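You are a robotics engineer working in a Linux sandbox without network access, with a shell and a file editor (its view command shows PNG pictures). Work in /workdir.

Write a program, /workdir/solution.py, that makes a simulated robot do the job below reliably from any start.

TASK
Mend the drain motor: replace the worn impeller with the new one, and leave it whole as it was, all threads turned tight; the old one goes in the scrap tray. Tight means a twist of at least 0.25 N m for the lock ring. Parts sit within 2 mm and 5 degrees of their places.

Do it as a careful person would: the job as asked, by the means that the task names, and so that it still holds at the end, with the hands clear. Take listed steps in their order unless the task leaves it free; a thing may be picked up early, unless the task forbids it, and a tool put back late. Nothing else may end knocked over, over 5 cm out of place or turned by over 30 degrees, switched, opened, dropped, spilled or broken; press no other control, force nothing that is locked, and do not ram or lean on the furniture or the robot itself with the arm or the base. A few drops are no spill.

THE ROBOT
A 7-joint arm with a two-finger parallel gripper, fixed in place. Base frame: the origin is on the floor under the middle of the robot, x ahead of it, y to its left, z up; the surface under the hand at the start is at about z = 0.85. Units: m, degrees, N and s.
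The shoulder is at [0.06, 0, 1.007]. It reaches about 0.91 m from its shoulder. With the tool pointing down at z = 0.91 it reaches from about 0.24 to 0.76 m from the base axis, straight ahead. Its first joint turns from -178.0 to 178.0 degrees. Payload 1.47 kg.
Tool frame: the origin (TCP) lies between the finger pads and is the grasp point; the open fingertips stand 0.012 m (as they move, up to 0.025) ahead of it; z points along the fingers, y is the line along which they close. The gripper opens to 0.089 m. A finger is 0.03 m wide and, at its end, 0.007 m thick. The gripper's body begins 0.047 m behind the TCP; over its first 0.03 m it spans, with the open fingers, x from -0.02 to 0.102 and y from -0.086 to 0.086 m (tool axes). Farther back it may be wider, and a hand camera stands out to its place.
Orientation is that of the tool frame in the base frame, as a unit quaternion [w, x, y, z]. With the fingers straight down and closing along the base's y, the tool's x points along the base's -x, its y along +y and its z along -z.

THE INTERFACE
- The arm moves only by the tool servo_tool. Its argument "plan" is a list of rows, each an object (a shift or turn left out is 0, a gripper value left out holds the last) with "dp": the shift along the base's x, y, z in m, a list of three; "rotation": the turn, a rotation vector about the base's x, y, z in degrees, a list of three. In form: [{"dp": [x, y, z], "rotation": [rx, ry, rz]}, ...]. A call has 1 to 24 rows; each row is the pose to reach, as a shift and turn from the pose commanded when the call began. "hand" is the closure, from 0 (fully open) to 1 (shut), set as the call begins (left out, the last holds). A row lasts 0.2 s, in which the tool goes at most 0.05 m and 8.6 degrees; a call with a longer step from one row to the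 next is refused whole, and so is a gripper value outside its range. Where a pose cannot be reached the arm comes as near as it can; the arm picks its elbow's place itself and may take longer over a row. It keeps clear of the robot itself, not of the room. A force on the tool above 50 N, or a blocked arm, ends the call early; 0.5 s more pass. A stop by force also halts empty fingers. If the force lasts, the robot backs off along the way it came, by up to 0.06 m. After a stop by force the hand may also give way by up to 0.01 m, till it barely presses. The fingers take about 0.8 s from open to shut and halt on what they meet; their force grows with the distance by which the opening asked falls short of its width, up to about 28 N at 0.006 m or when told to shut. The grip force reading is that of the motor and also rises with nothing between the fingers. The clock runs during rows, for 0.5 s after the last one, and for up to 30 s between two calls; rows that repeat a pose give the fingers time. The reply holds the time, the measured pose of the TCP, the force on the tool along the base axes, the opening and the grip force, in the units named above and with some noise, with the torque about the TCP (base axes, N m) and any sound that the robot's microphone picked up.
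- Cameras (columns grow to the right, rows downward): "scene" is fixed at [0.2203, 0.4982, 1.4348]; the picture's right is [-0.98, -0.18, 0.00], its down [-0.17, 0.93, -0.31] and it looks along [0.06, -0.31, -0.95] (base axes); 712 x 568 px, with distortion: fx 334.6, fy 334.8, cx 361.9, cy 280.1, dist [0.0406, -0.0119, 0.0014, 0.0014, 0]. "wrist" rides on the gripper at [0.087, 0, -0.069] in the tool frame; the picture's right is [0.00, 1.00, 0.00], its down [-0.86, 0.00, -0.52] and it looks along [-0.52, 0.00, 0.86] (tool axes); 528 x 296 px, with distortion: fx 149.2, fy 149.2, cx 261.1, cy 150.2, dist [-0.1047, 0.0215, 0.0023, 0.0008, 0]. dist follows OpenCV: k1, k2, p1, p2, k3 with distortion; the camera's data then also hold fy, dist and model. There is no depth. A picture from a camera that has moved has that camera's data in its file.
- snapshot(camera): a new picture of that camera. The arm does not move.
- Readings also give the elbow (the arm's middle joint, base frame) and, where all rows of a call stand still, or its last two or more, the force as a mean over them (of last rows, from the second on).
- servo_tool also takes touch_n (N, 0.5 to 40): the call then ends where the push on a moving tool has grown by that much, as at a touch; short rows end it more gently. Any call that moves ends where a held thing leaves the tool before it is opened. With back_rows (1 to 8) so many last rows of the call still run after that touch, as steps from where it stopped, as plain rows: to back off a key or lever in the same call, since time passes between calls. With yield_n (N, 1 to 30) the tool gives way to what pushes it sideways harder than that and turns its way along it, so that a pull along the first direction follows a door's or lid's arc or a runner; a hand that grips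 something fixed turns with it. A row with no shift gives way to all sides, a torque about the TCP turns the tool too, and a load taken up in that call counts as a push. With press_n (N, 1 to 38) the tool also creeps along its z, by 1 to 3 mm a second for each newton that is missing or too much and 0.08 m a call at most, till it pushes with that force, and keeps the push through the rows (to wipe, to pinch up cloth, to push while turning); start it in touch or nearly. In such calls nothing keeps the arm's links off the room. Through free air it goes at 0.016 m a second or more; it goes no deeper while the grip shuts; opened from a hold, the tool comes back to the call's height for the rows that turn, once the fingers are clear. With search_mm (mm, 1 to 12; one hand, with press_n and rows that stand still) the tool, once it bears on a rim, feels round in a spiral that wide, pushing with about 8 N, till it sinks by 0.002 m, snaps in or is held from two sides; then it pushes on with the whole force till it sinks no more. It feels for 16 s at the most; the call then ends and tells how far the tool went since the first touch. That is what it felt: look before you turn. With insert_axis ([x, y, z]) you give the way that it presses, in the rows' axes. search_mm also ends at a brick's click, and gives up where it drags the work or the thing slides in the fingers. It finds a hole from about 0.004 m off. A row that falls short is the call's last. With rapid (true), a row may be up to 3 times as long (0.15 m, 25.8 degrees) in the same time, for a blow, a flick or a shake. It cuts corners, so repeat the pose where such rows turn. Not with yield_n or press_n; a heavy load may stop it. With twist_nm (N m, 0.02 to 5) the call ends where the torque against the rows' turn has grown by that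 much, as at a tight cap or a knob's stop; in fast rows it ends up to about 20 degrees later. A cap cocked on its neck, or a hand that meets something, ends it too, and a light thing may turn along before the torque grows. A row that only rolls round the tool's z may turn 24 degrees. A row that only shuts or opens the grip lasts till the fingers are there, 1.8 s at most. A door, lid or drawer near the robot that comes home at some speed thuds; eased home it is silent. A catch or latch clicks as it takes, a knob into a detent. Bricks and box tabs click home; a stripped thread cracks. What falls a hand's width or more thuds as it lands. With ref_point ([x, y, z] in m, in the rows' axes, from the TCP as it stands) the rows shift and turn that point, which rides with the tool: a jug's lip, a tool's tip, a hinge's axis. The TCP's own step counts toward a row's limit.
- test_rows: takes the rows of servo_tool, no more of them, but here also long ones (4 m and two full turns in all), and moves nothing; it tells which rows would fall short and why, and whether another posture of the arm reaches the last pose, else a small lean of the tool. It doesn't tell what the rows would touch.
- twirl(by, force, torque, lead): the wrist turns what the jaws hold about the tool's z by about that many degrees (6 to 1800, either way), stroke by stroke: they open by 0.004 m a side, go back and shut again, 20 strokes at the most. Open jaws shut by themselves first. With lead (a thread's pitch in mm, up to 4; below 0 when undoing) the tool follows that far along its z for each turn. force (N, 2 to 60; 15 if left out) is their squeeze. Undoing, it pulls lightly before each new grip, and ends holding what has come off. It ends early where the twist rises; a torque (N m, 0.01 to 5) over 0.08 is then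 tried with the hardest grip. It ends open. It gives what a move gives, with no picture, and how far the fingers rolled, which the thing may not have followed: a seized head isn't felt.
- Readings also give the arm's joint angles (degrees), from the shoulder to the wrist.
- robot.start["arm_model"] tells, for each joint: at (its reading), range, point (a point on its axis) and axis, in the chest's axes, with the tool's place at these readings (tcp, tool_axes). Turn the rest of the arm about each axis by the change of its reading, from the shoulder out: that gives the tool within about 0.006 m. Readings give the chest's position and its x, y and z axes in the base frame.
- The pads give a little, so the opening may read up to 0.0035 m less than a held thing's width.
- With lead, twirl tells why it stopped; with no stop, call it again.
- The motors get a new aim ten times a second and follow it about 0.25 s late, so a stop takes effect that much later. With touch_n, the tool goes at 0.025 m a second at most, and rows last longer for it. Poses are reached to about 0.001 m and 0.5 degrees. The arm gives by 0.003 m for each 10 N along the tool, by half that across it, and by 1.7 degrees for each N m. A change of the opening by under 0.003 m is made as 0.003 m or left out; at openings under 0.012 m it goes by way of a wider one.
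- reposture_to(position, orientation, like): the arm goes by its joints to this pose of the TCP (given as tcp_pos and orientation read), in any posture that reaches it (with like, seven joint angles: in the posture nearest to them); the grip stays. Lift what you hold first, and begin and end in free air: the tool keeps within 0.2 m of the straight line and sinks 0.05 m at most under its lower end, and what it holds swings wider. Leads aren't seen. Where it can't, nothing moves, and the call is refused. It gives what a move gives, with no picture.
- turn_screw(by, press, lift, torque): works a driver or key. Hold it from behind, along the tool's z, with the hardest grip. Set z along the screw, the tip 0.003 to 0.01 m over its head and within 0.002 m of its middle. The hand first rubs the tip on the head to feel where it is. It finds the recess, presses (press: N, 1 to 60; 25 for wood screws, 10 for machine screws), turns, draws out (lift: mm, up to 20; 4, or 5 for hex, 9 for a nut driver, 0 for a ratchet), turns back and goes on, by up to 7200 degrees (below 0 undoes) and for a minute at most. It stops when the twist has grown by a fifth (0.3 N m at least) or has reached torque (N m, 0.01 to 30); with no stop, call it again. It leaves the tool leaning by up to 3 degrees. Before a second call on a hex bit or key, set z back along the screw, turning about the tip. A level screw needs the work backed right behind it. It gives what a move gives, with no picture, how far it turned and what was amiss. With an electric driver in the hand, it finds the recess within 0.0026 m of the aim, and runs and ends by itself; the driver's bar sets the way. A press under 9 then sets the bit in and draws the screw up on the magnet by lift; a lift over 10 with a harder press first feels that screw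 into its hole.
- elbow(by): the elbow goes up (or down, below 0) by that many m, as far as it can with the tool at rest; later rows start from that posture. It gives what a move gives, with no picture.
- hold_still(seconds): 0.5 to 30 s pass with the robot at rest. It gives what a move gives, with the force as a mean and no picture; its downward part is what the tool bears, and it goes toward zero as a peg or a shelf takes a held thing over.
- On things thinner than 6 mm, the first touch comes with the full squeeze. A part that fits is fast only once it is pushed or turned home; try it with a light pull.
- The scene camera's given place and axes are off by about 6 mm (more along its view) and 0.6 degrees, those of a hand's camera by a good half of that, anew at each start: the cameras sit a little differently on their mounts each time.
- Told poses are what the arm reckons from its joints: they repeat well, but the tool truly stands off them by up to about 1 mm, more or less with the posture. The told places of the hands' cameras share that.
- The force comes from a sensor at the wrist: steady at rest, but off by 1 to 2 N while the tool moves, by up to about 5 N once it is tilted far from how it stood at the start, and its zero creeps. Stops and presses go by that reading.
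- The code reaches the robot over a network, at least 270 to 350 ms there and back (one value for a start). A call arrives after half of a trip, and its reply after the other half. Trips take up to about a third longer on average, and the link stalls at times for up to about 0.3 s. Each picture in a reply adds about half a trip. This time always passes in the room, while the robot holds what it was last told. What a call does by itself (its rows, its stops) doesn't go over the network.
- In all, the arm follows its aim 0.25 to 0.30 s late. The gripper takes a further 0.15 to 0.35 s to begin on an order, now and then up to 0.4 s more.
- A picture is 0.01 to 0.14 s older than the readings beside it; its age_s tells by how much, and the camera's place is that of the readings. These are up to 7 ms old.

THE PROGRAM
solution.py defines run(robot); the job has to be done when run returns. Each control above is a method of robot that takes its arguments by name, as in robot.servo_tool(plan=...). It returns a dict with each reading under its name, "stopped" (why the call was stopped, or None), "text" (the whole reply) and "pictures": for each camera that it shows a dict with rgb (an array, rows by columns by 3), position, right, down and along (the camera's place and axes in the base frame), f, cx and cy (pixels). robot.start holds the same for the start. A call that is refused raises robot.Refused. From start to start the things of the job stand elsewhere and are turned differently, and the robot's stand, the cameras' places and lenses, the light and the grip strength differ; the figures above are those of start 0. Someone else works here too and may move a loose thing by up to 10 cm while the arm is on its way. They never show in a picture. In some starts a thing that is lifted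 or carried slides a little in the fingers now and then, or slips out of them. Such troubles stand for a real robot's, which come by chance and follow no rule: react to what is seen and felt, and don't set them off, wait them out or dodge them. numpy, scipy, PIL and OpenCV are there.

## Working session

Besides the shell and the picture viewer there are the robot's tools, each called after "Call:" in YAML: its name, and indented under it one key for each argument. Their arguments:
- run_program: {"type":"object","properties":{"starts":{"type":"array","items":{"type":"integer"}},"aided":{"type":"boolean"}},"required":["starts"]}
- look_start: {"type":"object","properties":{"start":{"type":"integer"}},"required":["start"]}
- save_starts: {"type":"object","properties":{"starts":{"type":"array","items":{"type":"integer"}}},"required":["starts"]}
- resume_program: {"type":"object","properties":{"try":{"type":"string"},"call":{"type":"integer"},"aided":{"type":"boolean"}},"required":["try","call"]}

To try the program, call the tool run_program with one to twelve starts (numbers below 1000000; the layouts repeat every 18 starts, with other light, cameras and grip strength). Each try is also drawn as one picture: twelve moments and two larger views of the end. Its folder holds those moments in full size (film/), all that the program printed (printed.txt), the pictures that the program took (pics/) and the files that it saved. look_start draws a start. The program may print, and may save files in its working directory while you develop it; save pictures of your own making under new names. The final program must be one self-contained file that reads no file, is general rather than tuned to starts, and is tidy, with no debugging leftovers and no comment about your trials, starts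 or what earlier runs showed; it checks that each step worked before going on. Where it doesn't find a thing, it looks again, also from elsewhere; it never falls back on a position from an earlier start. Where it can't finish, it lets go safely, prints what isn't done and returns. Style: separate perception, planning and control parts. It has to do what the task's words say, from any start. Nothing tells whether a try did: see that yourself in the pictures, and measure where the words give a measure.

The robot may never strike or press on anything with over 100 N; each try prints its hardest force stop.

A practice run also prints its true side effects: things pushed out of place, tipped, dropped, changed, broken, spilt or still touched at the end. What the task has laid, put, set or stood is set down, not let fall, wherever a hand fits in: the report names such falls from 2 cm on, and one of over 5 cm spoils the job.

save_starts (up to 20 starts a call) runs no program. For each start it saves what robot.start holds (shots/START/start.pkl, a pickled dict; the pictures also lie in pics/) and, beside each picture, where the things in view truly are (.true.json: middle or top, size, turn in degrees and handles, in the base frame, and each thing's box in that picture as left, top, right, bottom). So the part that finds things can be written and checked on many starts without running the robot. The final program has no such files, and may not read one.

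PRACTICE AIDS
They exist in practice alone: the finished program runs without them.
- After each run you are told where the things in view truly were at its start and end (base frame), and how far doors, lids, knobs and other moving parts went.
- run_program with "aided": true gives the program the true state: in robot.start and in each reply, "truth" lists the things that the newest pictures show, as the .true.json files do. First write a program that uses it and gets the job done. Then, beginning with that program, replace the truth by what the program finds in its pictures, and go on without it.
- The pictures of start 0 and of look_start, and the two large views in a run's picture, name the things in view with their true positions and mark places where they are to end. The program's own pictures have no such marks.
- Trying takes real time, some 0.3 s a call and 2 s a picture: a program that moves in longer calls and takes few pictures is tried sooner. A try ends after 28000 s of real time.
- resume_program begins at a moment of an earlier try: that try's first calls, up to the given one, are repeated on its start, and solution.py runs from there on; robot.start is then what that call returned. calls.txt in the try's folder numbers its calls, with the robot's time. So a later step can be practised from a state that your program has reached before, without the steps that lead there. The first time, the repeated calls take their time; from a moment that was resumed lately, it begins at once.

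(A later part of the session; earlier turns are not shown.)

```bash
cd /workdir && cat src/30_planning.py src/40_control.py
```

```text
# ======================================================================================
# Planning
# ======================================================================================

SHOULDER = np.array([0.06, 0.0, 1.007])
BENCH_HEIGHT = 0.85
DOWNWARD = np.diag([-1.0, 1.0, -1.0])
EASY_ROLL = -70
TRAVEL_MARGIN = 15 * MM


class Setback(Exception):
    """A step did not go as planned; it can be tried again after a fresh look."""


def azimuth(point):
    return bearing(point - SHOULDER)


def tool_down(position, yaw):
    """The fingers straight down, the camera looking along the heading yaw."""
    return Pose(position, turn(UP, yaw) @ DOWNWARD)


def lean(tool):
    return 180 - tool.tilt


def roll(tool):
    """The tool's yaw counted from the arm's azimuth. It runs from -360 to 0,
    which are the two stops of the last joint."""
    yaw = bearing(-swing(tool.axis, -UP) @ tool.R[:, 0])
    return (yaw - azimuth(tool.p)) % 360 - 360


def awkwardness(tool, yaw):
    return abs(wrap(roll(tool) + azimuth(tool.p) - yaw)) / 20 + lean(tool) / 10


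def reachable(tool):
    wrist = tool.p - 0.247 * tool.axis - SHOULDER
    level = np.hypot(wrist[0], wrist[1])
    outward = abs(wrap(bearing(tool.axis) - azimuth(tool.p))) < 45
    return (level > 0.22 and np.hypot(level - 0.076, wrist[2]) < 0.64
            and lean(tool) < (76 if outward else 42) and -342 < roll(tool) < -18)


def line(start, goal, step=0.035, turn_step=7.5):
    """Poses on the straight way to a goal, turning the way round that the wrist can go."""
    lean_a, lean_b = (Rotation.from_matrix(swing(-UP, end.axis)).as_rotvec() for end in (start, goal))
    yaw_a, yaw_b = (roll(end) + azimuth(end.p) for end in (start, goal))
    turning = abs(yaw_b - yaw_a) + np.degrees(np.linalg.norm(lean_b - lean_a))
    count = int(max(np.linalg.norm(goal.p - start.p) / step, turning / turn_step)) + 1
    return [Pose(start.p + s * (goal.p - start.p),
                 Rotation.from_rotvec(lean_a + s * (lean_b - lean_a)).as_matrix()
                 @ turn(UP, yaw_a + s * (yaw_b - yaw_a)) @ DOWNWARD)
            for s in np.arange(1, count + 1) / count]


def hand_points(opening):
    """Points all over the hand and the wrist, in the tool frame."""
    return np.vstack([box.skin(10 * MM if box.high[2] > 0 else 22 * MM)
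                      for box in hand_boxes(opening) + [CAMERA_BODY]] + [WRIST_BODY.skin(25 * MM)])


def gripping(part, pitch, spin, depth):
    """The tool's pose in a part's frame as it grips the part. Pitched, its fingers reach
    across the part's axis by up to depth."""
    R, across = turn(UP, spin) @ turn([0, 1, 0], pitch) @ DOWNWARD, abs(np.sin(np.radians(pitch)))
    height = np.interp(abs(pitch), GRIP_PITCHES, part.grip_heights)
    return Pose(height * UP - (finger_reach(part.grip_width) - depth * across) * R[:, 2], R)


class World:
    """What is known to stand on the bench, and where the hand fits in between."""

    def __init__(self, board, motor):
        self.board, self.motor, self.tray = board, motor, None
        self.mounted = [WORN, COVER, RING]
        self.loose = {}

    @property
    def bench_height(self):
        return self.board.p[2] + BOARD.low[2]

    def seat(self, part):
        return self.motor.shifted(part.seat * UP)

    def pose_of(self, part):
        return self.seat(part) if part in self.mounted else self.loose.get(part)

    @property
    def head_top(self):
        solids = MOTOR_SOLIDS[-1:] + [part.seated for part in self.mounted]
        return self.motor.p[2] + max(solid.section[:, 1].max() for solid in solids)

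    def rise(self, part):
        """How far a part has to be lifted from its seat to clear the motor's head."""
        return self.head_top - self.seat(part).p[2]

    def on_axis(self, pose):
        """Whether a part with this pose sits on the motor's head."""
        return level_gap(pose.p, self.motor.p) < 8 * MM and pose.tilt < 15

    def out_of_the_way(self, part):
        pose = self.loose.get(part)
        return bool(pose) and level_gap(pose.p, self.motor.p) > 0.1

    def floor(self, points):
        """The height of what a part would lie on at these places; NaN off the working area."""
        heights = np.where(near_board(self.board, 0)(points), self.bench_height, np.nan)
        tops = [(self.board, BOARD, 0), (self.tray, TRAY, TRAY_FLOOR),
                (self.motor, BASE, BASE.high[2]), (self.motor, WINDING, WINDING.high[2]),
                (self.motor, HEAD, HEAD.high[2])]
        for pose, box, top in tops:
            if pose:
                over = (np.abs(pose.into(points)[..., :2]) < box.half[:2]).all(axis=-1)
                heights[over] = pose.p[2] + top
        return heights

    def under(self, point):
        """An upright pose on whatever lies under a point."""
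        return Pose(at_height(point, np.fmax(self.floor(point[None])[0], self.bench_height)))

    def obstacles(self, skip=()):
        """Solids and their poses. Behind the board stands the leaflet, leaning back,
        and higher up the rest of the workshop."""
        far_edge = self.board @ Pose([0, BOARD.high[1], BOARD.low[2]])
        solids = [(Box((-900, -900, -100), (900, 900, 0)), far_edge), (BOARD, self.board),
                  (Box((-900, 0, -50), (900, 300, 400)), far_edge @ Pose([0, 0, 0], turn([1, 0, 0], -18))),
                  (Box((-900, 50, 300), (900, 300, 900)), far_edge)]
        solids += [(solid, self.motor) for solid in MOTOR_SOLIDS]
        solids += [(solid, self.tray) for solid in TRAY_SOLIDS if self.tray]
        for part in PARTS:
            if part not in skip and self.pose_of(part):
                solids += [(solid, self.pose_of(part))
                           for solid in part.shape.solids + part.shape.rough]
        return solids

    def clearance(self, points, skip=()):
        """How near the points come to anything, up to 5 cm."""
        least = 0.05
        for solid, pose in self.obstacles(skip):
            local = pose.into(points)
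            local = local[np.linalg.norm(local - solid.middle, axis=1) < solid.radius + least]
            if len(local):
                least = min(least, solid.distance(local).min())
        return least

    def route(self, start, goal, body):
        """A way to the goal that lifts the body (points in the tool frame) over what is between."""
        poses = [start] + line(start, goal, step=0.02)
        lifts = []
        for pose in poses:
            room = []
            for lift in np.arange(0, 0.2, 0.008):
                room.append(self.clearance(pose.out(body) + lift * UP))
                if room[-1] >= TRAVEL_MARGIN:
                    break
            if max(room) < 4 * MM:
                raise Setback("there is no free way for the hand")
            lifts.append(0.008 * np.argmax(room))
        heights = np.array([pose.p[2] for pose in poses]) + lifts
        path = [start]
        for k, pose in enumerate(poses):
            height = heights[max(k - 2, 0):k + 3].max()
            path += line(path[-1], Pose(at_height(pose.p, height), pose.R))
        return path[1:] + line(path[-1], goal)

    def in_sight(self, tool, target):
        """Whether the motor leaves the wrist camera a free view of a target."""
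        eye = tool.out(CAMERA_PLACE)
        ray = target + np.outer(np.linspace(0.25, 1, 16), eye - target)
        solids = MOTOR_SOLIDS + [part.seated for part in self.mounted]
        return level_gap(target, self.motor.p) < 0.04 or all(
            solid.distance(self.motor.into(ray)).min() > 10 * MM for solid in solids)

    def viewpoints(self, target, body, holding):
        """Two poses for close looks at a target from sides that differ well, or none."""
        options = []
        for side in range(-25, -336, -15):
            yaw = azimuth(target) + side
            for height, ahead in itertools.product((0.04, 0.06, 0.085, 0.12, 0.16),
                                                   (0.04,) if holding else (0, -0.03, 0.04)):
                tool = tool_down(target + height * UP + ahead * heading(yaw), yaw)
                if (reachable(tool) and self.in_sight(tool, target)
                        and self.clearance(tool.out(body)) >= TRAVEL_MARGIN):
                    options.append((height + abs(ahead) + 0.0003 * abs(side - EASY_ROLL), side, tool))
                    break
        pairs = [(a[0] + b[0] + 0.002 * max(0, 90 - abs(wrap(a[1] - b[1]))), (a[2], b[2]))
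                 for a, b in itertools.combinations(options, 2)]
        return min(pairs, key=lambda pair: pair[0])[1] if pairs else ()

    def rest(self):
        """A pose before the motor, high over the bench and clear of everything."""
        direction = azimuth(self.motor.p)
        return tool_down(SHOULDER + 0.38 * heading(direction) + 0.12 * UP, direction + EASY_ROLL)

    def circuit(self, body):
        """Poses round the motor, at various distances, from which to calibrate the camera."""
        for side, height, ahead in ((-25, 0.15, 0), (-70, 0.15, 0.05), (-115, 0.145, 0),
                                    (-160, 0.19, 0), (-205, 0.16, -0.02)):
            yaw = azimuth(self.motor.p) + side
            tool = tool_down(self.motor.p + height * UP + ahead * heading(yaw), yaw)
            if reachable(tool) and self.clearance(tool.out(body)) > 8 * MM:
                yield tool

    def lookouts(self, near, body):
        """Poses for overviews: of a place from two sides, then along the whole board."""
        along = [self.board.out([x, -0.05, 0]) for x in (0.15, -0.15, 0.3, -0.3)]
        for place, side in zip([near, near] + along, itertools.cycle((-40, -110))):
            for distance in np.arange(min(level_gap(place, SHOULDER), 0.55), 0.28, -0.03):
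                point = at_height(SHOULDER + distance * heading(azimuth(place)), self.board.p[2] + 0.21)
                tool = tool_down(point, azimuth(place) + side)
                if reachable(tool) and self.clearance(tool.out(body)) > 0.03:
                    yield tool
                    break

    def ring_grip(self):
        """Where the TCP stands when it grips the lock ring in its seat."""
        return self.seat(RING).out(gripping(RING, 0, 0, 0).p)

    def stroke(self):
        """The lowest and highest roll between which the hand can turn on the lock ring."""
        point = self.ring_grip()
        body = hand_points(RING.opening)
        body, best = body[body[:, 2] < -25 * MM], (-24, -24)
        for high in range(-24, -300, -10):
            low = high + 10
            while low > high - 120 and low > -320 and self.clearance(
                    tool_down(point, azimuth(point) + low - 10).out(body), [RING]) > 8 * MM:
                low -= 10
            if high - low > best[1] - best[0]:
                best = low, high
            if high - low == 120:
                break
        if best[1] - best[0] < 40:
            raise Setback("there is no room to turn the lock ring")
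        return best

    def best_tool(self, options, body, skip, least):
        """Of (tool pose, cost) options, the one that weighs room against cost best, or None."""
        best, lowest = None, np.inf
        for tool, cost in sorted(options, key=lambda option: option[1]):
            if cost >= lowest:
                break
            if reachable(tool) and reachable(tool.shifted(-0.03 * tool.axis)):
                if self.clearance(tool.out(body), skip) >= least:
                    upper = tool.out(body[body[:, 2] < -10 * MM])
                    cost += max(0, 20 - self.clearance(upper, skip) / MM)
                    if cost < lowest:
                        best, lowest = tool, cost
        return best

    def grasp(self, part, yaw):
        """A tool pose that takes a part, along its axis if it can, with the yaw as near as may
        be. Failing that it is pitched, best so that the camera is on top once the part stands."""
        pose, body = self.pose_of(part), hand_points(part.opening)
        for pitches, depths in (([0], [0]), (range(-170, 180, 10), (8 * MM, 6 * MM, 4 * MM))):
            options = []
            for pitch, spin, depth in itertools.product(pitches, range(0, 360, 10), depths):
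                tool = pose @ gripping(part, pitch, spin, depth)
                if lean(tool) < 42:
                    options.append((tool, awkwardness(tool, yaw) + abs(pitch) / 5
                                    + 30 * (pitch < -30) - 2 * depth / MM))
            tool = self.best_tool(options, body, [part], 1.2 * MM)
            if tool:
                return tool

    def placing(self, part, hold, places, yaw, period=10):
        """A tool pose that gives a held part one of these poses (the earlier, the better),
        turned about its own axis as is handiest, best by a multiple of the period; or None."""
        options = []
        for (rank, place), spin in itertools.product(enumerate(places), range(0, 360, 10)):
            tool = place.spun(spin) @ hold.inverse()
            if lean(tool) < 76:
                options.append((tool, awkwardness(tool, yaw) + 5 * rank / len(places)
                                + 8 * (spin % period > 0)))
        return self.best_tool(options, hand_points(part.opening), [part], 0.5 * MM)

    def setting_down(self, part, hold, spots, yaw):
        """A tool pose that puts a held part on one of the spots, as upright as the hold allows."""
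        for turns in part.attitudes():
            places = [part.shape.resting(R, spot) for spot in spots for R in turns]
            tool = self.placing(part, hold, places, yaw)
            if tool:
                return tool

    def parking(self, view):
        """A few bare places on the bench near the motor, with room for the hand all round."""
        spots = np.vstack([bare_spots([view], at_height(self.motor.p, self.bench_height), "wood"),
                           bare_spots([view], self.motor.p, "grey")])
        spots = spots[np.abs(self.floor(spots) - spots[:, 2]) < 2 * MM]
        body, chosen = hand_points(0.08), []
        for spot in sorted(spots, key=lambda spot: level_gap(spot, self.motor.p)
                           + 2 * max(0, abs(level_gap(spot, SHOULDER) - 0.47) - 0.1)):
            tool = tool_down(spot + 0.025 * UP, azimuth(spot) + EASY_ROLL)
            if (len(chosen) < 10 and level_gap(spot, self.motor.p) > 0.14
                    and all(level_gap(spot, other) > 0.05 for other in chosen)
                    and all(level_gap(spot, pose.p) > 0.095 for pose in self.loose.values())
                    and reachable(tool)
                    and self.clearance(tool.out(body[body[:, 2] < -10 * MM])) > 0.02):
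                chosen.append(spot)
        return chosen

    def tray_spots(self):
        return [self.tray.out([0, y, TRAY_FLOOR]) for y in (0, 0.022, -0.022)]

    def in_tray(self, pose):
        local = self.tray.into(pose.out(WORN.shape.bounds.middle))
        return (np.abs(local[:2]) < TRAY.half[:2] - 10 * MM).all() and local[2] < 25 * MM


# ======================================================================================
# Control
# ======================================================================================

FULL_OPENING = 0.089
STILL = {"dp": [0.0, 0.0, 0.0]}


class Slip(Setback):
    """A part has left the fingers."""

    def __init__(self, part, pose):
        super().__init__(f"the {part.name} slipped out of the fingers")
        self.part, self.pose = part, pose


class Arm:
    """Moves the tool, keeping track of the pose last commanded and of what the fingers hold."""

    def __init__(self, robot):
        self.robot, self.reading = robot, robot.start
        self.pose = self.measured
        self.part = self.hold = None

    @property
    def measured(self):
        w, x, y, z = self.reading["orientation"]
        return Pose(self.reading["tcp_pos"], Rotation.from_quat([x, y, z, w]).as_matrix())

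    @property
    def opening(self):
        return self.reading["gripper_width"]

    def body(self):
        """Points on the hand and on what it holds, in the tool frame."""
        carried = [self.hold.out(self.part.shape.skin)] if self.part else []
        return np.vstack([hand_points(self.opening)] + carried)

    def call(self, control, **arguments):
        try:
            self.reading = control(**arguments)
        except self.robot.Refused as refusal:
            self.pose = self.measured
            raise Setback(f"the robot refused a move ({refusal})") from None

    def servo(self, rows, **options):
        """One call of the servo. Tells whether it ran to its end."""
        self.call(self.robot.servo_tool, plan=rows, **options)
        if self.reading["stopped"] or "press_n" in options:
            self.pose = self.measured
        if self.part and (self.opening < self.part.grip_width - 5 * MM
                          or "left the tool" in (self.reading["stopped"] or "")):
            part, self.part = self.part, None
            raise Slip(part, self.measured @ self.hold)
        return not self.reading["stopped"]

    def follow(self, path, **options):
        """Runs through poses. Tells whether the last was reached."""
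        while path:
            leg, path = path[:21], path[21:]
            rows = [{"dp": (pose.p - self.pose.p).tolist(),
                     "rotation": Rotation.from_matrix(pose.R @ self.pose.R.T)
                     .as_rotvec(degrees=True).tolist()} for pose in leg]
            self.pose = leg[-1]
            if not self.servo(rows + ([] if path else rows[-1:]), **options):
                return False
            if (np.linalg.norm(self.measured.p - self.pose.p) > 8 * MM
                    or self.measured.angle_to(self.pose) > 5):
                self.pose = self.measured
                return False
        return True

    def travel(self, path):
        """Follows a path through free air, and takes half of what it misses by into account."""
        if not self.follow(path):
            raise Setback("the arm did not get where it was sent")
        self.pose = self.pose.halfway_to(self.measured)

    def move(self, goal, step=0.02):
        self.travel(line(self.pose, goal, step))

    def feel(self, goal, newtons):
        """Moves gently toward a goal. Tells whether the tool touched something on the way."""
        self.follow(line(self.pose, goal, step=2.5 * MM), touch_n=newtons)
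        return bool(self.reading["stopped"])

    def feel_for_hole(self):
        self.servo([STILL] * 4, press_n=8, search_mm=4)

    def set_opening(self, width):
        self.part = None
        self.servo([STILL], hand=float(np.clip(1 - width / FULL_OPENING, 0, 1)))

    def close_on(self, part):
        self.set_opening(0)
        if abs(self.opening - part.grip_width) > 3 * MM:
            self.set_opening(part.opening)
            raise Setback(f"the fingers did not close on the {part.name}")

    def twist(self, degrees, pitch, rate, **options):
        """Turns the tool about the vertical at so many degrees a row, following a thread.
        Gives how far it turned."""
        start = self.pose
        goal = Pose(start.p + degrees / 360 * pitch * UP, turn(UP, degrees) @ start.R)
        self.follow(line(start, goal, turn_step=rate), **options)
        return roll(self.pose) - roll(start)

    @property
    def torque(self):
        """The clockwise torque that the tool puts on what it grips."""
        return self.reading["ft_torque"][2]

    def unfold(self, goal):
        """Goes to a pose by the joints, into the plain posture with the elbow up."""
        x, y, z, w = Rotation.from_matrix(goal.R).as_quat().tolist()
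        posture = [azimuth(goal.p), 5, 0, 90, 0, 85, -180 - roll(goal)]
        self.call(self.robot.reposture_to, position=goal.p.tolist(), orientation=[w, x, y, z],
                  like=posture)
        self.pose = self.measured

    def picture(self):
        return self.robot.snapshot(camera="wrist")["pictures"]["wrist"]
```

```bash
cd /workdir && cat src/50_job.py
```

```text
# ======================================================================================
# The job
# ======================================================================================

TRIES = 8
TIGHT = 0.25
LOOKING_OPENING = 0.08


class Job:
    """The steps of the repair. Each can be begun again from whatever a setback left behind."""

    def __init__(self, robot):
        self.arm, self.camera = Arm(robot), WristCamera()
        self.first_picture = robot.start["pictures"]["wrist"]
        self.world = None

    @property
    def yaw(self):
        return azimuth(self.world.motor.p) + EASY_ROLL

    # Looking

    def look(self, past_part=True):
        view = self.camera.view(self.arm.picture(), self.arm.measured.p, self.arm.opening)
        if past_part and self.arm.part:
            view.mask((view.tool @ self.arm.hold).out(self.arm.part.shape.skin))
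        return view

    def go(self, goal):
        self.arm.travel(self.world.route(self.arm.pose, goal, self.arm.body()))

    def look_round(self, target):
        """Two close views of a place from different sides, or none if it is out of reach."""
        arm = self.arm
        if not arm.part and arm.opening < LOOKING_OPENING - 5 * MM:
            self.go(arm.pose.shifted(0.02 * UP))
            arm.set_opening(LOOKING_OPENING)
        views = []
        for tool in sorted(self.world.viewpoints(target, arm.body(), bool(arm.part)),
                           key=lambda tool: abs(roll(tool) - roll(arm.pose))):
            self.go(tool)
            views.append(self.look())
        return views

    def overviews(self, near):
        """Views from high up, first of a place and then of the rest of the board."""
        for tool in self.world.lookouts(near, self.arm.body()):
            self.go(tool)
            yield self.look()

    def survey(self):
        """Finds the board and the motor, in the first picture or else from other places."""
        arm = self.arm
        views = [self.camera.view(self.first_picture, arm.measured.p, arm.opening)]
        for direction in (45, 15, 75, -15, 105, None):
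            board = find_board(views[-2:], at_height(arm.pose.p, BENCH_HEIGHT - BOARD.low[2]))
            motor = board and find_motor(views[-1:], board, [WORN, COVER, RING])
            if motor:
                break
            if direction is None:
                raise Setback("the motor is not to be seen")
            arm.unfold(tool_down(SHOULDER + 0.36 * heading(direction) + 0.16 * UP, direction - 40))
            views.append(self.look())
        self.world = World(board, motor)
        arm.unfold(self.world.rest())

    def calibrate(self):
        """Measures the camera's mount and the motor together, and feels the motor's height."""
        world, arm = self.world, self.arm
        head = head_shape(world.mounted)
        views = [self.look()]
        world.motor = find_motor(views, world.board, world.mounted) or world.motor
        for tool in world.circuit(arm.body()):
            self.go(tool)
            views.append(self.look())
        world.motor = self.camera.calibrate(views, head, world.motor)
        if len(views) < 4 or min(match([view], head, world.motor) for view in views) < 0.4:
            raise Setback("the pictures of the motor do not agree")
        top = world.seat(RING).p + RING.shape.bounds.high[2] * UP
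        touch = tool_down(top + finger_reach(0.037) * UP, self.yaw)
        self.go(touch.shifted(0.05 * UP))
        arm.set_opening(0.037)
        if not motor_stands(self.look(), world.motor, world.mounted, 3 * MM):
            raise Setback("the motor has moved")
        arm.move(touch.shifted(12 * MM * UP))
        if not arm.feel(touch.shifted(-8 * MM * UP), 2):
            raise Setback("the lock ring is not where it was seen")
        rise = (arm.measured.p[2] - touch.p[2]) * UP
        arm.move(touch.shifted(0.05 * UP))
        world.motor = self.camera.calibrate(views, head, world.motor.shifted(rise))
        world.board = find_board(views, world.board.p + rise) or world.board.shifted(rise)
        world.motor = settle_motor(views, world.motor, world.mounted)

    def find_motor_anew(self):
        world = self.world
        for view in self.overviews(world.motor.p):
            motor = find_motor([view], world.board, world.mounted)
            if motor:
                if level_gap(motor.p, world.motor.p) > 5 * MM:
                    world.motor = motor
                return
        raise Setback("the motor is not to be seen")

    def measure_motor(self):
        """Measures the motor from two sides. Gives the views."""
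        world, shape = self.world, motor_shape(self.world.mounted)
        for _ in range(2):
            views = self.look_round(at_height(world.motor.p, world.head_top))
            guess = slid(views, shape, world.motor, square(9 * MM, 1.5 * MM))
            motor = settle_motor(views, guess, world.mounted)
            if match(views, shape, motor) > 0.42:
                world.motor = motor
                return views
            self.find_motor_anew()
        raise Setback("the motor does not look as it should")

    def locate_tray(self, views=()):
        world = self.world
        for view in itertools.chain(views, self.overviews((world.tray or world.motor).p)):
            tray = find_tray([view], world.board)
            if tray:
                world.tray = tray
                return
        raise Setback("the scrap tray is not to be seen")

    def guesses(self, part):
        """Places worth a close look for a part: where it was last, then what overviews show."""
        world, tried = self.world, []
        last = world.loose.get(part)
        if last:
            yield last
        for view in self.overviews((last or world.motor).p):
            for other in PARTS:
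                if other is not part and world.pose_of(other):
                    view.mask(world.pose_of(other).out(other.shape.skin))
            centre, half = (last.p, 0.25) if last else (world.board.p, 0.4)
            guess = scan(view, part, centre, half, world.floor, tried)
            if guess:
                tried.append(guess.p)
                yield guess

    def locate(self, part):
        """Finds a part that is thought to be loose and measures its pose. Gives the views."""
        world = self.world
        for guess in self.guesses(part):
            world.loose[part] = guess
            views = self.look_round(guess.out(part.shape.bounds.middle) + 15 * MM * UP)
            del world.loose[part]
            if level_gap(guess.p, world.motor.p) < 0.04 and sits(views, part, world.seat(part)):
                world.mounted.append(part)
                return views
            pose = views and find_part(views, part, guess, world.floor)
            if pose:
                world.loose[part] = pose
                return views
        raise Setback(f"the {part.name} is not to be seen")

    # Taking and setting down

    def grip(self, part):
        """Measures a part and closes the fingers on it. Gives its pose in the tool frame."""
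        world, arm = self.world, self.arm
        if part not in world.mounted:
            self.locate(part)
        if part in world.mounted:
            self.measure_motor()
        pose = world.pose_of(part)
        threaded = part is RING and world.on_axis(pose)
        tool = world.grasp(part, azimuth(pose.p) + world.stroke()[0] if threaded else self.yaw)
        if not tool:
            raise Setback(f"there is no room to grip the {part.name}")
        self.go(tool.shifted(-0.05 * tool.axis))
        arm.set_opening(part.opening)
        view = self.look()
        if not (motor_stands(view, world.motor, world.mounted, 1.5 * MM) if part in world.mounted
                else match([view], part.shape, pose) > 0.25):
            raise Setback(f"the {part.name} has moved")
        arm.move(tool.shifted(-0.035 * tool.axis))
        if arm.feel(tool, 5):
            raise Setback(f"the fingers met something beside the {part.name}")
        arm.close_on(part)
        hold = tool.inverse() @ pose
        hold.p[[0, 2]] = arm.measured.into(pose.p)[[0, 2]]
        return hold

    def take(self, part):
        """Grips a part and draws it clear. Tells whether it was taken standing and from above."""
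        world, arm = self.world, self.arm
        hold, pose = self.grip(part), world.pose_of(part)
        if part is RING and world.on_axis(pose):
            self.unscrew()
        if part in world.mounted:
            world.mounted.remove(part)
        world.loose.pop(part, None)
        arm.part, arm.hold = part, hold
        start = arm.pose
        rise = max(world.head_top - pose.p[2], 0) if world.on_axis(pose) else 0
        if arm.feel(start.shifted((rise + 8 * MM) * UP), 6):
            arm.feel(start, 4)
            self.let_go()
            raise Setback(f"the {part.name} does not come free")
        return pose.tilt < 4 and lean(start) < 6

    def let_go(self):
        arm, part = self.arm, self.arm.part
        self.world.loose[part] = arm.measured @ arm.hold
        arm.set_opening(part.opening)
        arm.move(arm.pose.shifted(-0.03 * arm.pose.axis), step=0.01)

    def set_down(self, tool):
        """Brings the held part to rest by feel, at about this pose of the tool."""
        arm, part = self.arm, self.arm.part
        self.go(tool.shifted(0.025 * UP))
        arm.feel(tool.shifted(-10 * MM * UP), 3)
        if arm.measured.p[2] > tool.p[2] + 10 * MM:
            arm.move(tool.shifted(0.04 * UP))
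            raise Setback(f"something lies under the {part.name}")
        self.let_go()
        pose = self.world.loose[part]
        if pose.tilt < 45:
            self.world.loose[part] = pose.stood_at(pose.out(part.shape.skin)[:, 2].min())

    def park(self):
        """Puts the held part on a bare place of the bench, standing if the hold allows it."""
        world, arm = self.world, self.arm
        self.go(arm.pose.shifted(0.02 * UP))
        for view in itertools.chain([self.look()], self.overviews(world.motor.p)):
            tool = world.setting_down(arm.part, arm.hold, world.parking(view), self.yaw)
            if tool:
                return self.set_down(tool)
        raise Setback("there is no free place on the bench")

    # The lock ring's thread

    def regrip(self, new_roll, height):
        """Opens the fingers round the ring, turns back and grips it again."""
        arm, motor = self.arm, self.world.motor
        arm.set_opening(RING.opening)
        tool = tool_down(at_height(motor.p, height), azimuth(motor.p) + new_roll)
        arm.travel(line(arm.pose, tool))
        arm.close_on(RING)

    def ring_is_free(self):
        arm = self.arm
        start = arm.pose
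        if not arm.feel(start.shifted(4 * MM * UP), 3):
            return True
        arm.follow([start])
        return False

    def unscrew(self):
        """Undoes the gripped ring stroke by stroke, till a light pull lifts it."""
        arm, world = self.arm, self.world
        first, last = world.stroke()
        turned = 360 * (world.pose_of(RING).p[2] - world.seat(RING).p[2]) / THREAD_PITCH
        while turned < THREAD_TURN + 500:
            if turned > THREAD_TURN - 200 and self.ring_is_free():
                return
            if roll(arm.pose) > first + 30:
                self.regrip(first, arm.pose.p[2])
            if turned < 15:
                turned += arm.twist(15, THREAD_PITCH, 1.5, twist_nm=0.9)
            turned += arm.twist(last - roll(arm.pose), THREAD_PITCH, 7.5, twist_nm=0.6)
            if arm.reading["stopped"]:
                raise Setback("the lock ring does not turn")
        raise Setback("the lock ring does not come off")

    def run_down(self):
        """Turns the ring, which rests on its thread, down till it bears."""
        arm, home = self.arm, self.world.ring_grip()[2]
        last, first = self.world.stroke()
        self.regrip(first, home + THREAD_LENGTH)
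        turned = 0
        while turned < THREAD_TURN + 600:
            if roll(arm.pose) < last + 10:
                self.regrip(first, max(arm.pose.p[2], home + MM))
            near_home = arm.pose.p[2] < home + 3 * MM
            rate, limit = (2.5, 0.15) if near_home else (7.5, 0.25)
            turned -= arm.twist(max(last - roll(arm.pose), -20 * rate), THREAD_PITCH, rate,
                                twist_nm=limit)
            if arm.reading["stopped"] or arm.torque > limit:
                if not near_home:
                    raise Setback("the lock ring binds before it is home")
                return
        raise Setback("the lock ring does not take its thread")

    def tighten(self):
        """Turns the ring on in small steps, bearing down on the motor to keep it in place.
        The margin over what counts as tight is given up in part if the fingers keep slipping."""
        arm, world = self.arm, self.world
        for grip, margin in enumerate((0.14, 0.14, 0.12, 0.1, 0.07, 0.05)):
            self.regrip(world.stroke()[1] - 4 * grip, world.ring_grip()[2] + 0.5 * MM)
            arm.follow([arm.pose.shifted(-3 * MM * UP)])
            for _ in range(10):
                arm.twist(-2.5 if arm.torque < TIGHT else -1.7, 0, 1.3)
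                if arm.torque > TIGHT + margin:
                    return
        raise Setback("the lock ring does not get tight")

    # The steps

    def take_stock(self):
        self.locate_tray()
        self.locate(NEW)

    def set_aside(self, part):
        if not self.world.out_of_the_way(part):
            self.take(part)
            self.park()

    def worn_is_scrapped(self):
        world = self.world
        self.locate_tray(() if WORN in world.mounted else self.locate(WORN))
        return WORN in world.loose and world.in_tray(world.loose[WORN])

    def scrap_worn(self):
        world, arm = self.world, self.arm
        if self.worn_is_scrapped():
            return
        self.take(WORN)
        self.go(tool_down(world.tray.p + 0.11 * UP - 0.03 * heading(self.yaw), self.yaw))
        self.locate_tray([self.look()])
        tool = world.setting_down(WORN, arm.hold, world.tray_spots(), self.yaw)
        if not tool:
            raise Setback("there is no room to reach into the scrap tray")
        self.set_down(tool)
        if not self.worn_is_scrapped():
            raise Setback("the worn impeller is not in the tray")

    def line_up(self, part):
        """Brings the held part before the motor and checks both.
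        Gives the tool's pose with the part in its seat."""
        world, arm = self.world, self.arm
        for _ in range(3):
            yaw = azimuth(world.motor.p) + world.stroke()[1] if part is RING else self.yaw
            tool = world.placing(part, arm.hold, [world.seat(part)], yaw, part.period)
            if not tool:
                raise Setback(f"there is no room to fit the {part.name}")
            self.go(tool.shifted((world.rise(part) + 0.016) * UP - 0.04 * tool.R[:, 0]))
            view = self.look(past_part=False)
            if has_slid(view, part, arm.hold):
                raise Setback(f"the {part.name} has slid in the fingers")
            view.mask((view.tool @ arm.hold).out(part.shape.skin))
            if motor_stands(view, world.motor, world.mounted, 0.8 * MM):
                return tool
            self.measure_motor()
        raise Setback("the motor does not stay in place")

    def seat_part(self, part):
        """Takes a part and lowers it into its seat, the lock ring onto its thread."""
        world, arm = self.world, self.arm
        if not self.take(part):
            self.park()
            if not self.take(part):
                raise Setback(f"the {part.name} does not stand yet")
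        tool = self.line_up(part)
        above = tool.shifted((world.rise(part) + 0.016) * UP)
        rest = tool.shifted(THREAD_LENGTH * UP) if part is RING else tool
        arm.move(above)
        arm.move(above.shifted(-8 * MM * UP))
        arm.feel(rest.shifted(-7 * MM * UP), 4 if part is RING else 6)
        if arm.measured.p[2] > rest.p[2] + 1.5 * MM:
            arm.feel_for_hole()
        if arm.measured.p[2] > rest.p[2] + 1.5 * MM:
            arm.move(Pose(at_height(arm.pose.p, above.p[2]), arm.pose.R), step=0.01)
            raise Setback(f"the {part.name} does not go into its seat")

    def fit_on(self, part):
        world, arm = self.world, self.arm
        self.seat_part(part)
        if part is RING:
            world.loose[RING] = world.seat(RING).shifted(THREAD_LENGTH * UP)
            self.run_down()
            self.tighten()
        world.loose.pop(part, None)
        world.mounted.append(part)
        arm.set_opening(part.opening)
        arm.move(arm.pose.shifted(0.035 * UP), step=0.01)
        try:
            if not sits(self.measure_motor(), part, world.seat(part)):
                raise Setback(f"the {part.name} does not sit in its place")
        except Setback:
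            world.mounted.remove(part)
            world.loose[part] = world.seat(part)
            raise

    def withdraw(self):
        """Gets the hand empty and takes it clear of the work."""
        arm = self.arm
        if arm.part:
            self.park()
        else:
            arm.set_opening(min(arm.opening + 0.016, FULL_OPENING))
            arm.move(arm.pose.shifted(-0.04 * arm.pose.axis))
        self.go(self.world.rest())
        arm.unfold(self.world.rest())

    def recover(self, setback):
        """Clears the hand and takes a fresh look at the motor and at what has been lost."""
        world = self.world
        if isinstance(setback, Slip):
            world.loose[setback.part] = world.under(setback.pose.p)
        self.withdraw()
        self.find_motor_anew()
        if isinstance(setback, Slip):
            self.locate(setback.part)

    def attempt(self, step, *arguments):
        """Does a step, beginning it again after a setback. Tells whether it is done."""
        setback = None
        for _ in range(TRIES):
            try:
                if setback and self.world:
                    self.recover(setback)
                step(*arguments)
                return True
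            except (Setback, ValueError, cv2.error) as error:
                setback = error
                print(f"Setback: {error}.")
        return False

    def give_up(self):
        """Leaves what is held on whatever lies under it, if there is no better place."""
        arm = self.arm
        for put_down_here in (False, True):
            try:
                if arm.part and put_down_here:
                    arm.feel(Pose(at_height(arm.pose.p, BENCH_HEIGHT), arm.pose.R), 3)
                    self.let_go()
                return self.withdraw()
            except Setback as error:
                print(f"Setback: {error}.")

    def run(self):
        steps = [("find the motor", self.survey),
                 ("measure the motor", self.calibrate),
                 ("find the tray and the new impeller", self.take_stock),
                 ("take the lock ring off", self.set_aside, RING),
                 ("take the pump cover off", self.set_aside, COVER),
                 ("put the worn impeller in the tray", self.scrap_worn),
                 ("fit the new impeller", self.fit_on, NEW),
                 ("fit the pump cover", self.fit_on, COVER),
                 ("fit and tighten the lock ring", self.fit_on, RING),
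                 ("check that the worn impeller is still in the tray", self.scrap_worn),
                 ("move the hand clear", self.withdraw)]
        for k, (_, *step) in enumerate(steps):
            if not self.attempt(*step):
                if self.world:
                    self.give_up()
                print("Not done: " + "; ".join(entry[0] for entry in steps[k:]) + ".")
                return
        print("The drain motor is mended.")


def run(robot):
    Job(robot).run()
```

```bash
cd /workdir && cat dev/hook.py dev/drops.py dev/data.py dev/vis.py dev/lg.sh dev/sub.py tmp/v.py; ls runs
```

```text
# ---- development hook (not part of the final program) ----
import pickle as _pk, traceback as _tb, time as _time
np.set_printoptions(precision=2, suppress=True, linewidth=170)
_T = {}
_N = [0]; _L = {}
class _Spy:
    def __init__(s, r): s.r = r; s.Refused = r.Refused; s.start = r.start; s.note(r.start)
    def note(s, rep):
        for t in rep.get('truth', []) or []:
            if isinstance(t, dict): _T[t['name']] = t
        return rep
    def __getattr__(s, n):
        f = getattr(s.r, n)
        def g(**k):
            rep = s.note(f(**k))
            for l in rep['text'].split('\n'):
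                if l.startswith(('sound', 'heard')): print('   !', l[:100])
            if rep.get('stopped') and 'touch_n' not in k and 'twist_nm' not in k: print('   ! stop', n, rep['stopped'][:150])
            if 'out of reach' in rep['text']: print('   ! short', [l[:200] for l in rep['text'].split('\n') if 'out of reach' in l])
            return rep
        return g
_pic = Arm.picture
def _picture(self):
    p = _pic(self); q = dict(p)
    q.update(tcp=self.reading['tcp_pos'], q=self.reading['orientation'], width=self.opening, truth=dict(_T), corr=(_J[0].camera.correction.p, _J[0].camera.correction.R),
             part=self.part and self.part.name, hold=self.part and (self.hold.p, self.hold.R))
    if self.part and self.part.name in _T:
        t = _T[self.part.name]; d = (self.measured.into(t['centre']) - self.hold.out(self.part.shape.bounds.middle)) / MM
        if np.abs(d).max() > 1.6 or t['tilt'] > 2: print('   true hold', self.part.name, d, t['tilt'], 'v', _N[0] + 1)
    for n, t in _T.items():
        if 'centre' in t and n in ('drain motor body', 'scrap tray', 'new impeller', 'worn impeller', 'pump cover', 'lock ring'):
            o = _L.get(n)
            if o is not None and level_gap(o, t['centre']) > 0.004 and not (self.part and self.part.name == n): print('   true moved', n, (np.array(t['centre']) - o) / MM, 'tilt', t['tilt'], 'v', _N[0] + 1)
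            _L[n] = None if self.part and self.part.name == n else np.array(t['centre'])
    _N[0] += 1; _pk.dump(q, open(f'v{_N[0]:03d}.pkl', 'wb'))
    return p
Arm.picture = _picture
_J = []
def _cmp(name, pose, mid):
    t = _T.get(name)
    if t and pose: return f"{name[:9]} {np.round((pose.out(mid) - t['centre']) / MM, 1)} tilt {pose.tilt:.0f}/{t['tilt']}"
    return f"{name[:9]} {pose and np.round(pose.p, 3)}"
def _wrap(name):
    f = getattr(Job, name)
    def g(self, *a, **k):
        try: return f(self, *a, **k)
        finally:
            w = self.world; tag = ''
            if w and name in ('calibrate', 'measure_motor'): tag = _cmp('drain motor body', w.motor, [0, 0, 0.04]) + f' yaw {bearing(w.motor.R[:, 0]):.1f} p {np.round(w.motor.p / MM, 2)}'
            if name == 'calibrate': c = self.camera.correction; tag += f' mount {c.p / MM} {Rotation.from_matrix(c.R).as_rotvec(degrees=True)}'
            if name == 'locate': tag = _cmp(a[0].name, w.loose.get(a[0]), a[0].shape.bounds.middle)
            print(f"[{self.arm.reading['time']:.0f}s v{_N[0]}] {name} {[getattr(x, 'name', '') for x in a]} {tag} j{np.round(self.arm.reading['joint angles']).astype(int).tolist()}")
    setattr(Job, name, g)
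for _n in ('survey', 'calibrate', 'measure_motor', 'locate', 'take', 'let_go', 'recover'): _wrap(_n)
def _fw(name, show):
    f = globals()[name]
    def g(*a, **k):
        r = f(*a, **k); print('  ', name, show(r, *a)); return r
    globals()[name] = g
def _sits(r, views, part, seat):
    shape = Shape([Lathe(HUB_SECTION)]) if part in (WORN, NEW) else part.shape
    seen = fit(views, shape, seat, (2, 2, 3, 3, 3, 0))[0]
    return f'{part.name} {r} {(seen.out(shape.bounds.middle) - seat.out(shape.bounds.middle)) / MM} {seen.tilt:.1f} {match(views, shape, seen):.2f}'
_fw('sits', _sits)
_fw('find_part', lambda r, views, part, *a: r and f'{part.name} score {measure(views, part, r)[1]:.2f}')
_tw = Arm.twist
def _twist(self, d, pitch, rate, **k):
    r = _tw(self, d, pitch, rate, **k)
    if pitch == 0: print('   tighten', self.torque, self.opening)
    return r
Arm.twist = _twist
_ffh = Arm.feel_for_hole
def _feel_for_hole(self):
    p = self.measured.p; _ffh(self); print('   search', (self.measured.p - p) / MM, self.reading['text'].split('\n')[-1][:200])
Arm.feel_for_hole = _feel_for_hole
def run(robot):
    j = Job(_Spy(robot)); _J[:] = [j]
    import io, contextlib
    buf = open('log.txt', 'w', buffering=1)
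    with contextlib.redirect_stdout(buf):
        try: j.run()
        except Exception: print(_tb.format_exc())
        print('cpu', _time.process_time())
    print(open('log.txt').read().split('\n')[-3][:200])

# practice only: lets go of carried parts now and then, to exercise the recovery
_rng = np.random.default_rng(int(_time.time() * 1000) % 2**31)
_D = {'left': 3, 'armed': None, 'last': None}
_travel = Arm.travel
def _dropping_travel(self, path):
    if self.part is not _D['last']:
        _D['last'] = self.part
        _D['armed'] = _rng.uniform(0, 0.28) if self.part and _D['left'] and _rng.random() < 0.4 else None
    if self.part and _D['armed'] is not None:
        prev = self.pose
        for k, pose in enumerate(path):
            _D['armed'] -= np.linalg.norm(pose.p - prev.p); prev = pose
            if _D['armed'] < 0:
                _D['armed'] = None; _D['left'] -= 1
                if k: self.follow(path[:k])
                part, hold = self.part, self.hold
                self.part = None
                self.follow(path[k:k + 3], hand=float(1 - (part.grip_width + 0.012) / FULL_OPENING))
                self.set_opening(0)
                print('   ! drop', part.name, np.round((self.measured @ hold).p - _J[0].world.motor.p, 3))
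                raise Slip(part, self.measured @ hold)
    _travel(self, path)
Arm.travel = _dropping_travel
import sys,glob,re,os; sys.path.insert(0,'/workdir/dev')
from vis import *
PARTS={p.name:p for p in (RING,COVER,WORN,NEW)}
def pic(d,n): return load(f'{d}/v{n:03d}.pkl')
def view_of(p):
    v=mk(p,Pose(*p['corr']))
    if p['part']: v.mask((v.tool@Pose(*p['hold'])).out(PARTS[p['part']].shape.skin))
    return v
def world_of(p):
    T=p['truth']; b=T['drain motor board']; m=T['drain motor body']
    board=Pose([*b['centre'][:2],0.861],turn(UP,b['yaw']))
    if board.R[:,1]@board.p<0: board=Pose(board.p,board.R@turn(UP,180))
    w=World(board,Pose([*m['centre'][:2],0.861],turn(UP,m['yaw'])))
    if 'scrap tray' in T: t=T['scrap tray']; w.tray=Pose([*t['centre'][:2],0.861],turn(UP,t['yaw']))
    w.mounted=[]
    for n,q in PARTS.items():
        t=T.get(n)
        if t is None:
            if q is WORN: w.mounted.append(q)
            continue
        if p['part']==n: continue
        if level_gap(t['centre'],m['centre'])<0.004: w.mounted.append(q)
        else: w.loose[q]=Pose(np.array(t['centre'])-q.shape.bounds.middle)
    return w
def dirs(*runs): return sorted(d for r in runs for d in glob.glob(f'/workdir/runs/{r}_start*'))
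import sys; sys.path.insert(0,'/workdir/dev')
from tools import *
from sol import *
import time
np.set_printoptions(precision=2,suppress=True,linewidth=170)
AL=unit([-0.5172,0,0.8558]); NOM=Pose([0.087,0,-0.069],np.array([[0,1,0],np.cross(AL,[0,1,0]),AL]).T)
def mk(p,corr=None):
    C=np.array([p['right'],p['down'],p['along']]).T
    tool=Pose(p['tcp'],C@NOM.R.T); cam=tool@NOM
    if corr is not None: cam=cam@corr
    v=View(p,cam); v.tool=tool
    for b in hand_boxes(p['width']): v.mask(tool.out(b.skin(0.01)))
    return v
def over(v,items,P,half=0.04,n=380,dots=True):
    P=np.asarray(P,float); e=v.camera.p; a=unit(P-e); r=np.cross(a,UP)
    if np.linalg.norm(r)<0.15: r=-v.camera.R[:,0]+a*(a@v.camera.R[:,0])
    r=unit(r); d=np.cross(a,r); t=np.linspace(-half,half,n); X,Y=np.meshgrid(t,t)
    uv=v.project(P+X[...,None]*r+Y[...,None]*d)
    im=v.sample(v.rgb,uv,cv2.INTER_CUBIC)*(0.6+0.4*v.sample(v.clear,uv))[...,None]
    im=np.clip(im*170/np.percentile(v.rgb,90),0,255).astype(np.uint8)[...,::-1].copy()
    D=np.linalg.norm(P-e)
    for sh,pose in items:
        pts,_=v.outline(sh,pose,2.0); w=pose.out(pts)-e; w=w/(w@a)[:,None]*D
        for x,y in zip(w@r,w@d): cv2.circle(im,(int((x/half+1)/2*(n-1)*8),int((y/half+1)/2*(n-1)*8)),8,(0,255,255),-1,cv2.LINE_AA,3)
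    return im
def tpose(t):
    return Pose([*t['centre'][:2],t['foot_top_z'][0]],turn(UP,t['yaw']))
#!/bin/bash
# lg.sh RUN : the notable lines of each log
for d in /workdir/runs/$1_*; do echo "== $(basename $d) $(grep '^\[' $d/log.txt | tail -1 | cut -d' ' -f1,2)"; grep -E "${2:-true|Setback|!|Not done|Error|line |search|mended}" $d/log.txt | cut -c1-${3:-170} | head -${4:-25}; done
def sub(f,*pairs):
    f='/workdir/'+f
    s=open(f).read()
    for a,b in zip(pairs[::2],pairs[1::2]):
        assert a in s,(f,a)
        s=s.replace(a,b)
    open(f,'w').write(s)
def between(f,a,b,new):
    f='/workdir/'+f
    s=open(f).read(); i=s.index(a); j=s.index(b,i) if b else len(s)
    open(f,'w').write(s[:i]+new+s[j:])
import sys; sys.path.insert(0,'/workdir/dev')
from vis import *
ims=[]
for a in sys.argv[1:]:
    r,s,v=a.split(':'); p=load(f'/workdir/runs/{r}_start{s}/v{int(v):03d}.pkl')
    im=p['rgb'][...,::-1].copy(); cv2.putText(im,a,(4,14),0,0.5,(0,0,255),1); ims.append(im)
tile(ims,3)
002_start0
003_start0
004_start0
005_start0
006_start0
007_start0
008_start0
009_start0
010_start0
011_start1
012_start1
012_start2
012_start5
013_start3
013_start4
014_start0
014_start4
014_start6
014_start7
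014_start8
014_start9
015_start0
015_start4
016_start0
017_start0
018_start10
018_start11
018_start12
018_start13
018_start14
018_start15
018_start16
018_start17
019_start12
019_start13
019_start14
019_start20
019_start21
019_start23
020_start1
020_start3
020_start4
020_start6
020_start7
020_start8
```

```bash
cd /workdir && cut -c1-220 runs/020_start1/log.txt | head -70; cat dev/tools.py
```

```text
[7s v0] survey []  j[32, -18, 1, 109, 0, 89, -110]
[40s v7] calibrate [] drain mot [-0.3  1.1  0. ] tilt 0/0 yaw -126.5 p [422.66 234.1  861.  ] mount [-2.91 -2.54  4.69] [-0.38  0.69  0.17] j[30, -9, 2, 118, 0, 71, -111]
   find_part new impeller score 0.78
[74s v13] locate ['new impeller'] new impel [-0.9  0.5  0.5] tilt 0/0 j[36, -2, 12, 126, 1, 57, -66]
[83s v15] measure_motor [] drain mot [-0.1  1.1  0. ] tilt 0/0 yaw -128.0 p [422.93 234.08 861.  ] j[34, -9, -1, 119, 0, 70, -155]
[207s v16] take ['lock ring']  j[26, -9, 6, 118, 1, 71, -157]
[220s v17] let_go []  j[12, -15, -4, 143, -1, 52, -131]
[232s v19] measure_motor [] drain mot [-0.2  1.2  0. ] tilt 0/0 yaw -127.6 p [422.8  234.23 861.  ] j[21, -9, 11, 119, 2, 70, -66]
[249s v20] take ['pump cover']  j[24, -9, 8, 119, 1, 69, -110]
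   ! drop pump cover [-0.13 -0.06  0.01]
Setback: the pump cover slipped out of the fingers.
   find_part pump cover score 0.83
[284s v24] locate ['pump cover'] pump cove [-0.7  0.2  0.3] tilt 0/0 j[21, -35, 15, 154, 10, 61, -74]
[284s v24] recover ['']  j[21, -35, 15, 154, 10, 61, -74]
[303s v27] measure_motor [] drain mot [-0.4  1.3  0. ] tilt 0/0 yaw -127.0 p [422.62 234.27 861.  ] j[19, -9, 13, 122, 2, 66, -66]
[319s v28] take ['worn impeller']  j[22, -8, 10, 122, 2, 66, -111]
   ! drop worn impeller [ 0.08 -0.06  0.08]
Setback: the worn impeller slipped out of the fingers.
   true moved worn impeller [ 93. -60. -62.] tilt 0 v 29
   find_part worn impeller score 0.64
[349s v31] locate ['worn impeller'] worn impe [-0.5  0.9  0.5] tilt 0/0 j[30, 4, -9, 119, 1, 58, -66]
[349s v31] recover ['']  j[30, 4, -9, 119, 1, 58, -66]
   find_part worn impeller score 0.61
[358s v33] locate ['worn impeller'] worn impe [-0.5  1.   0.5] tilt 0/0 j[24, 5, -4, 117, 1, 58, -155]
   find_part worn impeller score 0.59
[374s v36] locate ['worn impeller'] worn impe [-0.7  1.1  0.5] tilt 0/0 j[25, 5, -4, 116, 1, 58, -66]
[389s v37] take ['worn impeller']  j[24, 7, -3, 118, 0, 55, -99]
[408s v39] let_go []  j[16, 13, -3, 106, 1, 61, -127]
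   find_part worn impeller score 0.64
[418s v41] locate ['worn impeller'] worn impe [-0.   1.4  0.5] tilt 0/0 j[20, 13, -7, 106, 2, 61, -66]
   find_part new impeller score 0.77
[430s v43] locate ['new impeller'] new impel [-0.9  0.5  0.5] tilt 0/0 j[38, -2, 11, 126, 1, 57, -156]
[445s v44] take ['new impeller']  j[35, -1, 13, 127, 1, 53, -93]
   ! drop new impeller [-0.02  0.05  0.1 ]
Setback: the new impeller slipped out of the fingers.
   true moved new impeller [ 21. -27.   7.] tilt 33 v 45
   find_part new impeller score 0.66
[473s v47] locate ['new impeller'] new impel [-1.2  0.5 -0.4] tilt 33/33 j[34, -4, 5, 123, 0, 62, -51]
[473s v47] recover ['']  j[34, -4, 5, 123, 0, 62, -51]
   find_part new impeller score 0.76
[484s v49] locate ['new impeller'] new impel [-1.3  0.6  0. ] tilt 33/33 j[37, -3, 7, 126, 0, 58, -110]
[498s v50] take ['new impeller']  j[43, 4, 18, 124, -36, 66, -60]
   true hold new impeller [-0.78  0.27  0.07] 33 v 51
[513s v51] let_go []  j[30, -39, -31, 154, -21, 62, -125]
   find_part new impeller score 0.66
[524s v53] locate ['new impeller'] new impel [-0.5  0.1  0.5] tilt 0/0 j[13, -34, -15, 155, -10, 59, -56]
[540s v54] take ['new impeller']  j[30, -37, -33, 156, -23, 58, -130]
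[570s v61] measure_motor [] drain mot [-0.4  1.3  0. ] tilt 0/0 yaw -127.0 p [422.62 234.27 861.  ] j[57, -10, -22, 110, -4, 80, -136]
Setback: the motor does not look as it should.
[585s v62] let_go []  j[60, -5, -7, 128, -1, 57, -88]
[593s v63] recover ['']  j[36, -9, -3, 110, -1, 79, -140]
   find_part new impeller score 0.74
[607s v65] locate ['new impeller'] new impel [-0.3  0.4  0.5] tilt 0/0 j[41, -4, 11, 128, 1, 56, -66]
[621s v66] take ['new impeller']  j[42, -3, 10, 130, 1, 53, -88]
[651s v73] measure_motor [] drain mot [-0.4  1.3  0. ] tilt 0/0 yaw -127.0 p [422.62 234.27 861.  ] j[39, -9, -6, 110, -1, 79, -139]
Setback: the motor does not look as it should.
[666s v74] let_go []  j[44, -5, 8, 128, 1, 57, -88]
[674s v75] recover ['']  j[36, -9, -3, 110, -1, 80, -140]
   find_part new impeller score 0.78
[688s v77] locate ['new impeller'] new impel [-1.1  0.5  0.5] tilt 0/0 j[41, -4, 11, 128, 1, 57, -66]
[702s v78] take ['new impeller']  j[42, -3, 10, 130, 1, 53, -90]
[731s v85] measure_motor [] drain mot [-0.4  1.3  0. ] tilt 0/0 yaw -127.0 p [422.62 234.27 861.  ] j[39, -9, -6, 110, -1, 80, -139]
Setback: the motor does not look as it should.
[746s v86] let_go []  j[44, -5, 8, 128, 1, 57, -89]
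[754s v87] recover ['']  j[36, -9, -2, 110, 0, 80, -139]
   find_part new impeller score 0.74
[767s v89] locate ['new impeller'] new impel [-1.   0.3  0.5] tilt 0/0 j[41, -4, 11, 128, 1, 56, -66]
[782s v90] take ['new impeller']  j[42, -3, 10, 130, 1, 53, -88]
[811s v97] measure_motor [] drain mot [-0.4  1.3  0. ] tilt 0/0 yaw -127.0 p [422.62 234.27 861.  ] j[39, -9, -6, 110, -1, 80, -139]
Setback: the motor does not look as it should.
import sys,pickle,cv2,numpy as np
def load(f): return pickle.load(open(f,'rb'))
def proj(p,P):
    d=np.asarray(P,float)-p['position']
    x=d@p['right']; y=d@p['down']; z=d@p['along']
    x=x/z;y=y/z
    k1,k2,p1,p2,k3=p['dist']
    r2=x*x+y*y; g=1+k1*r2+k2*r2*r2+k3*r2**3
    return np.stack([p['f']*(x*g+2*p1*x*y+p2*(r2+2*x*x))+p['cx'],p['fy']*(y*g+p1*(r2+2*y*y)+2*p2*x*y)+p['cy']],-1)
def aim(p,P,half=0.04,n=450,up=(0,0,1)):
    """virtual pinhole view toward P, half-width in m at P"""
    P=np.asarray(P,float); a=P-p['position']; a/=np.linalg.norm(a)
    r=np.cross(a,up)
    if np.linalg.norm(r)<0.15: r=-np.asarray(p['right'])+a*(a@p['right'])
    r/=np.linalg.norm(r); d=np.cross(a,r)
    t=np.linspace(-half,half,n); X,Y=np.meshgrid(t,t)
    uv=proj(p,P+X[...,None]*r+Y[...,None]*d).astype(np.float32)
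    return cv2.remap(p['rgb'][...,::-1].copy(),uv[...,0],uv[...,1],cv2.INTER_CUBIC)
def tile(ims,cols,out='tmp/a.png',labels=None):
    ims=[np.ascontiguousarray(i) for i in ims]
    if labels:
        for i,l in zip(ims,labels): cv2.putText(i,str(l),(4,14),0,0.5,(0,255,255),1)
    while len(ims)%cols: ims.append(ims[0]*0)
    cv2.imwrite(out,np.vstack([np.hstack(ims[i:i+cols]) for i in range(0,len(ims),cols)]))
```

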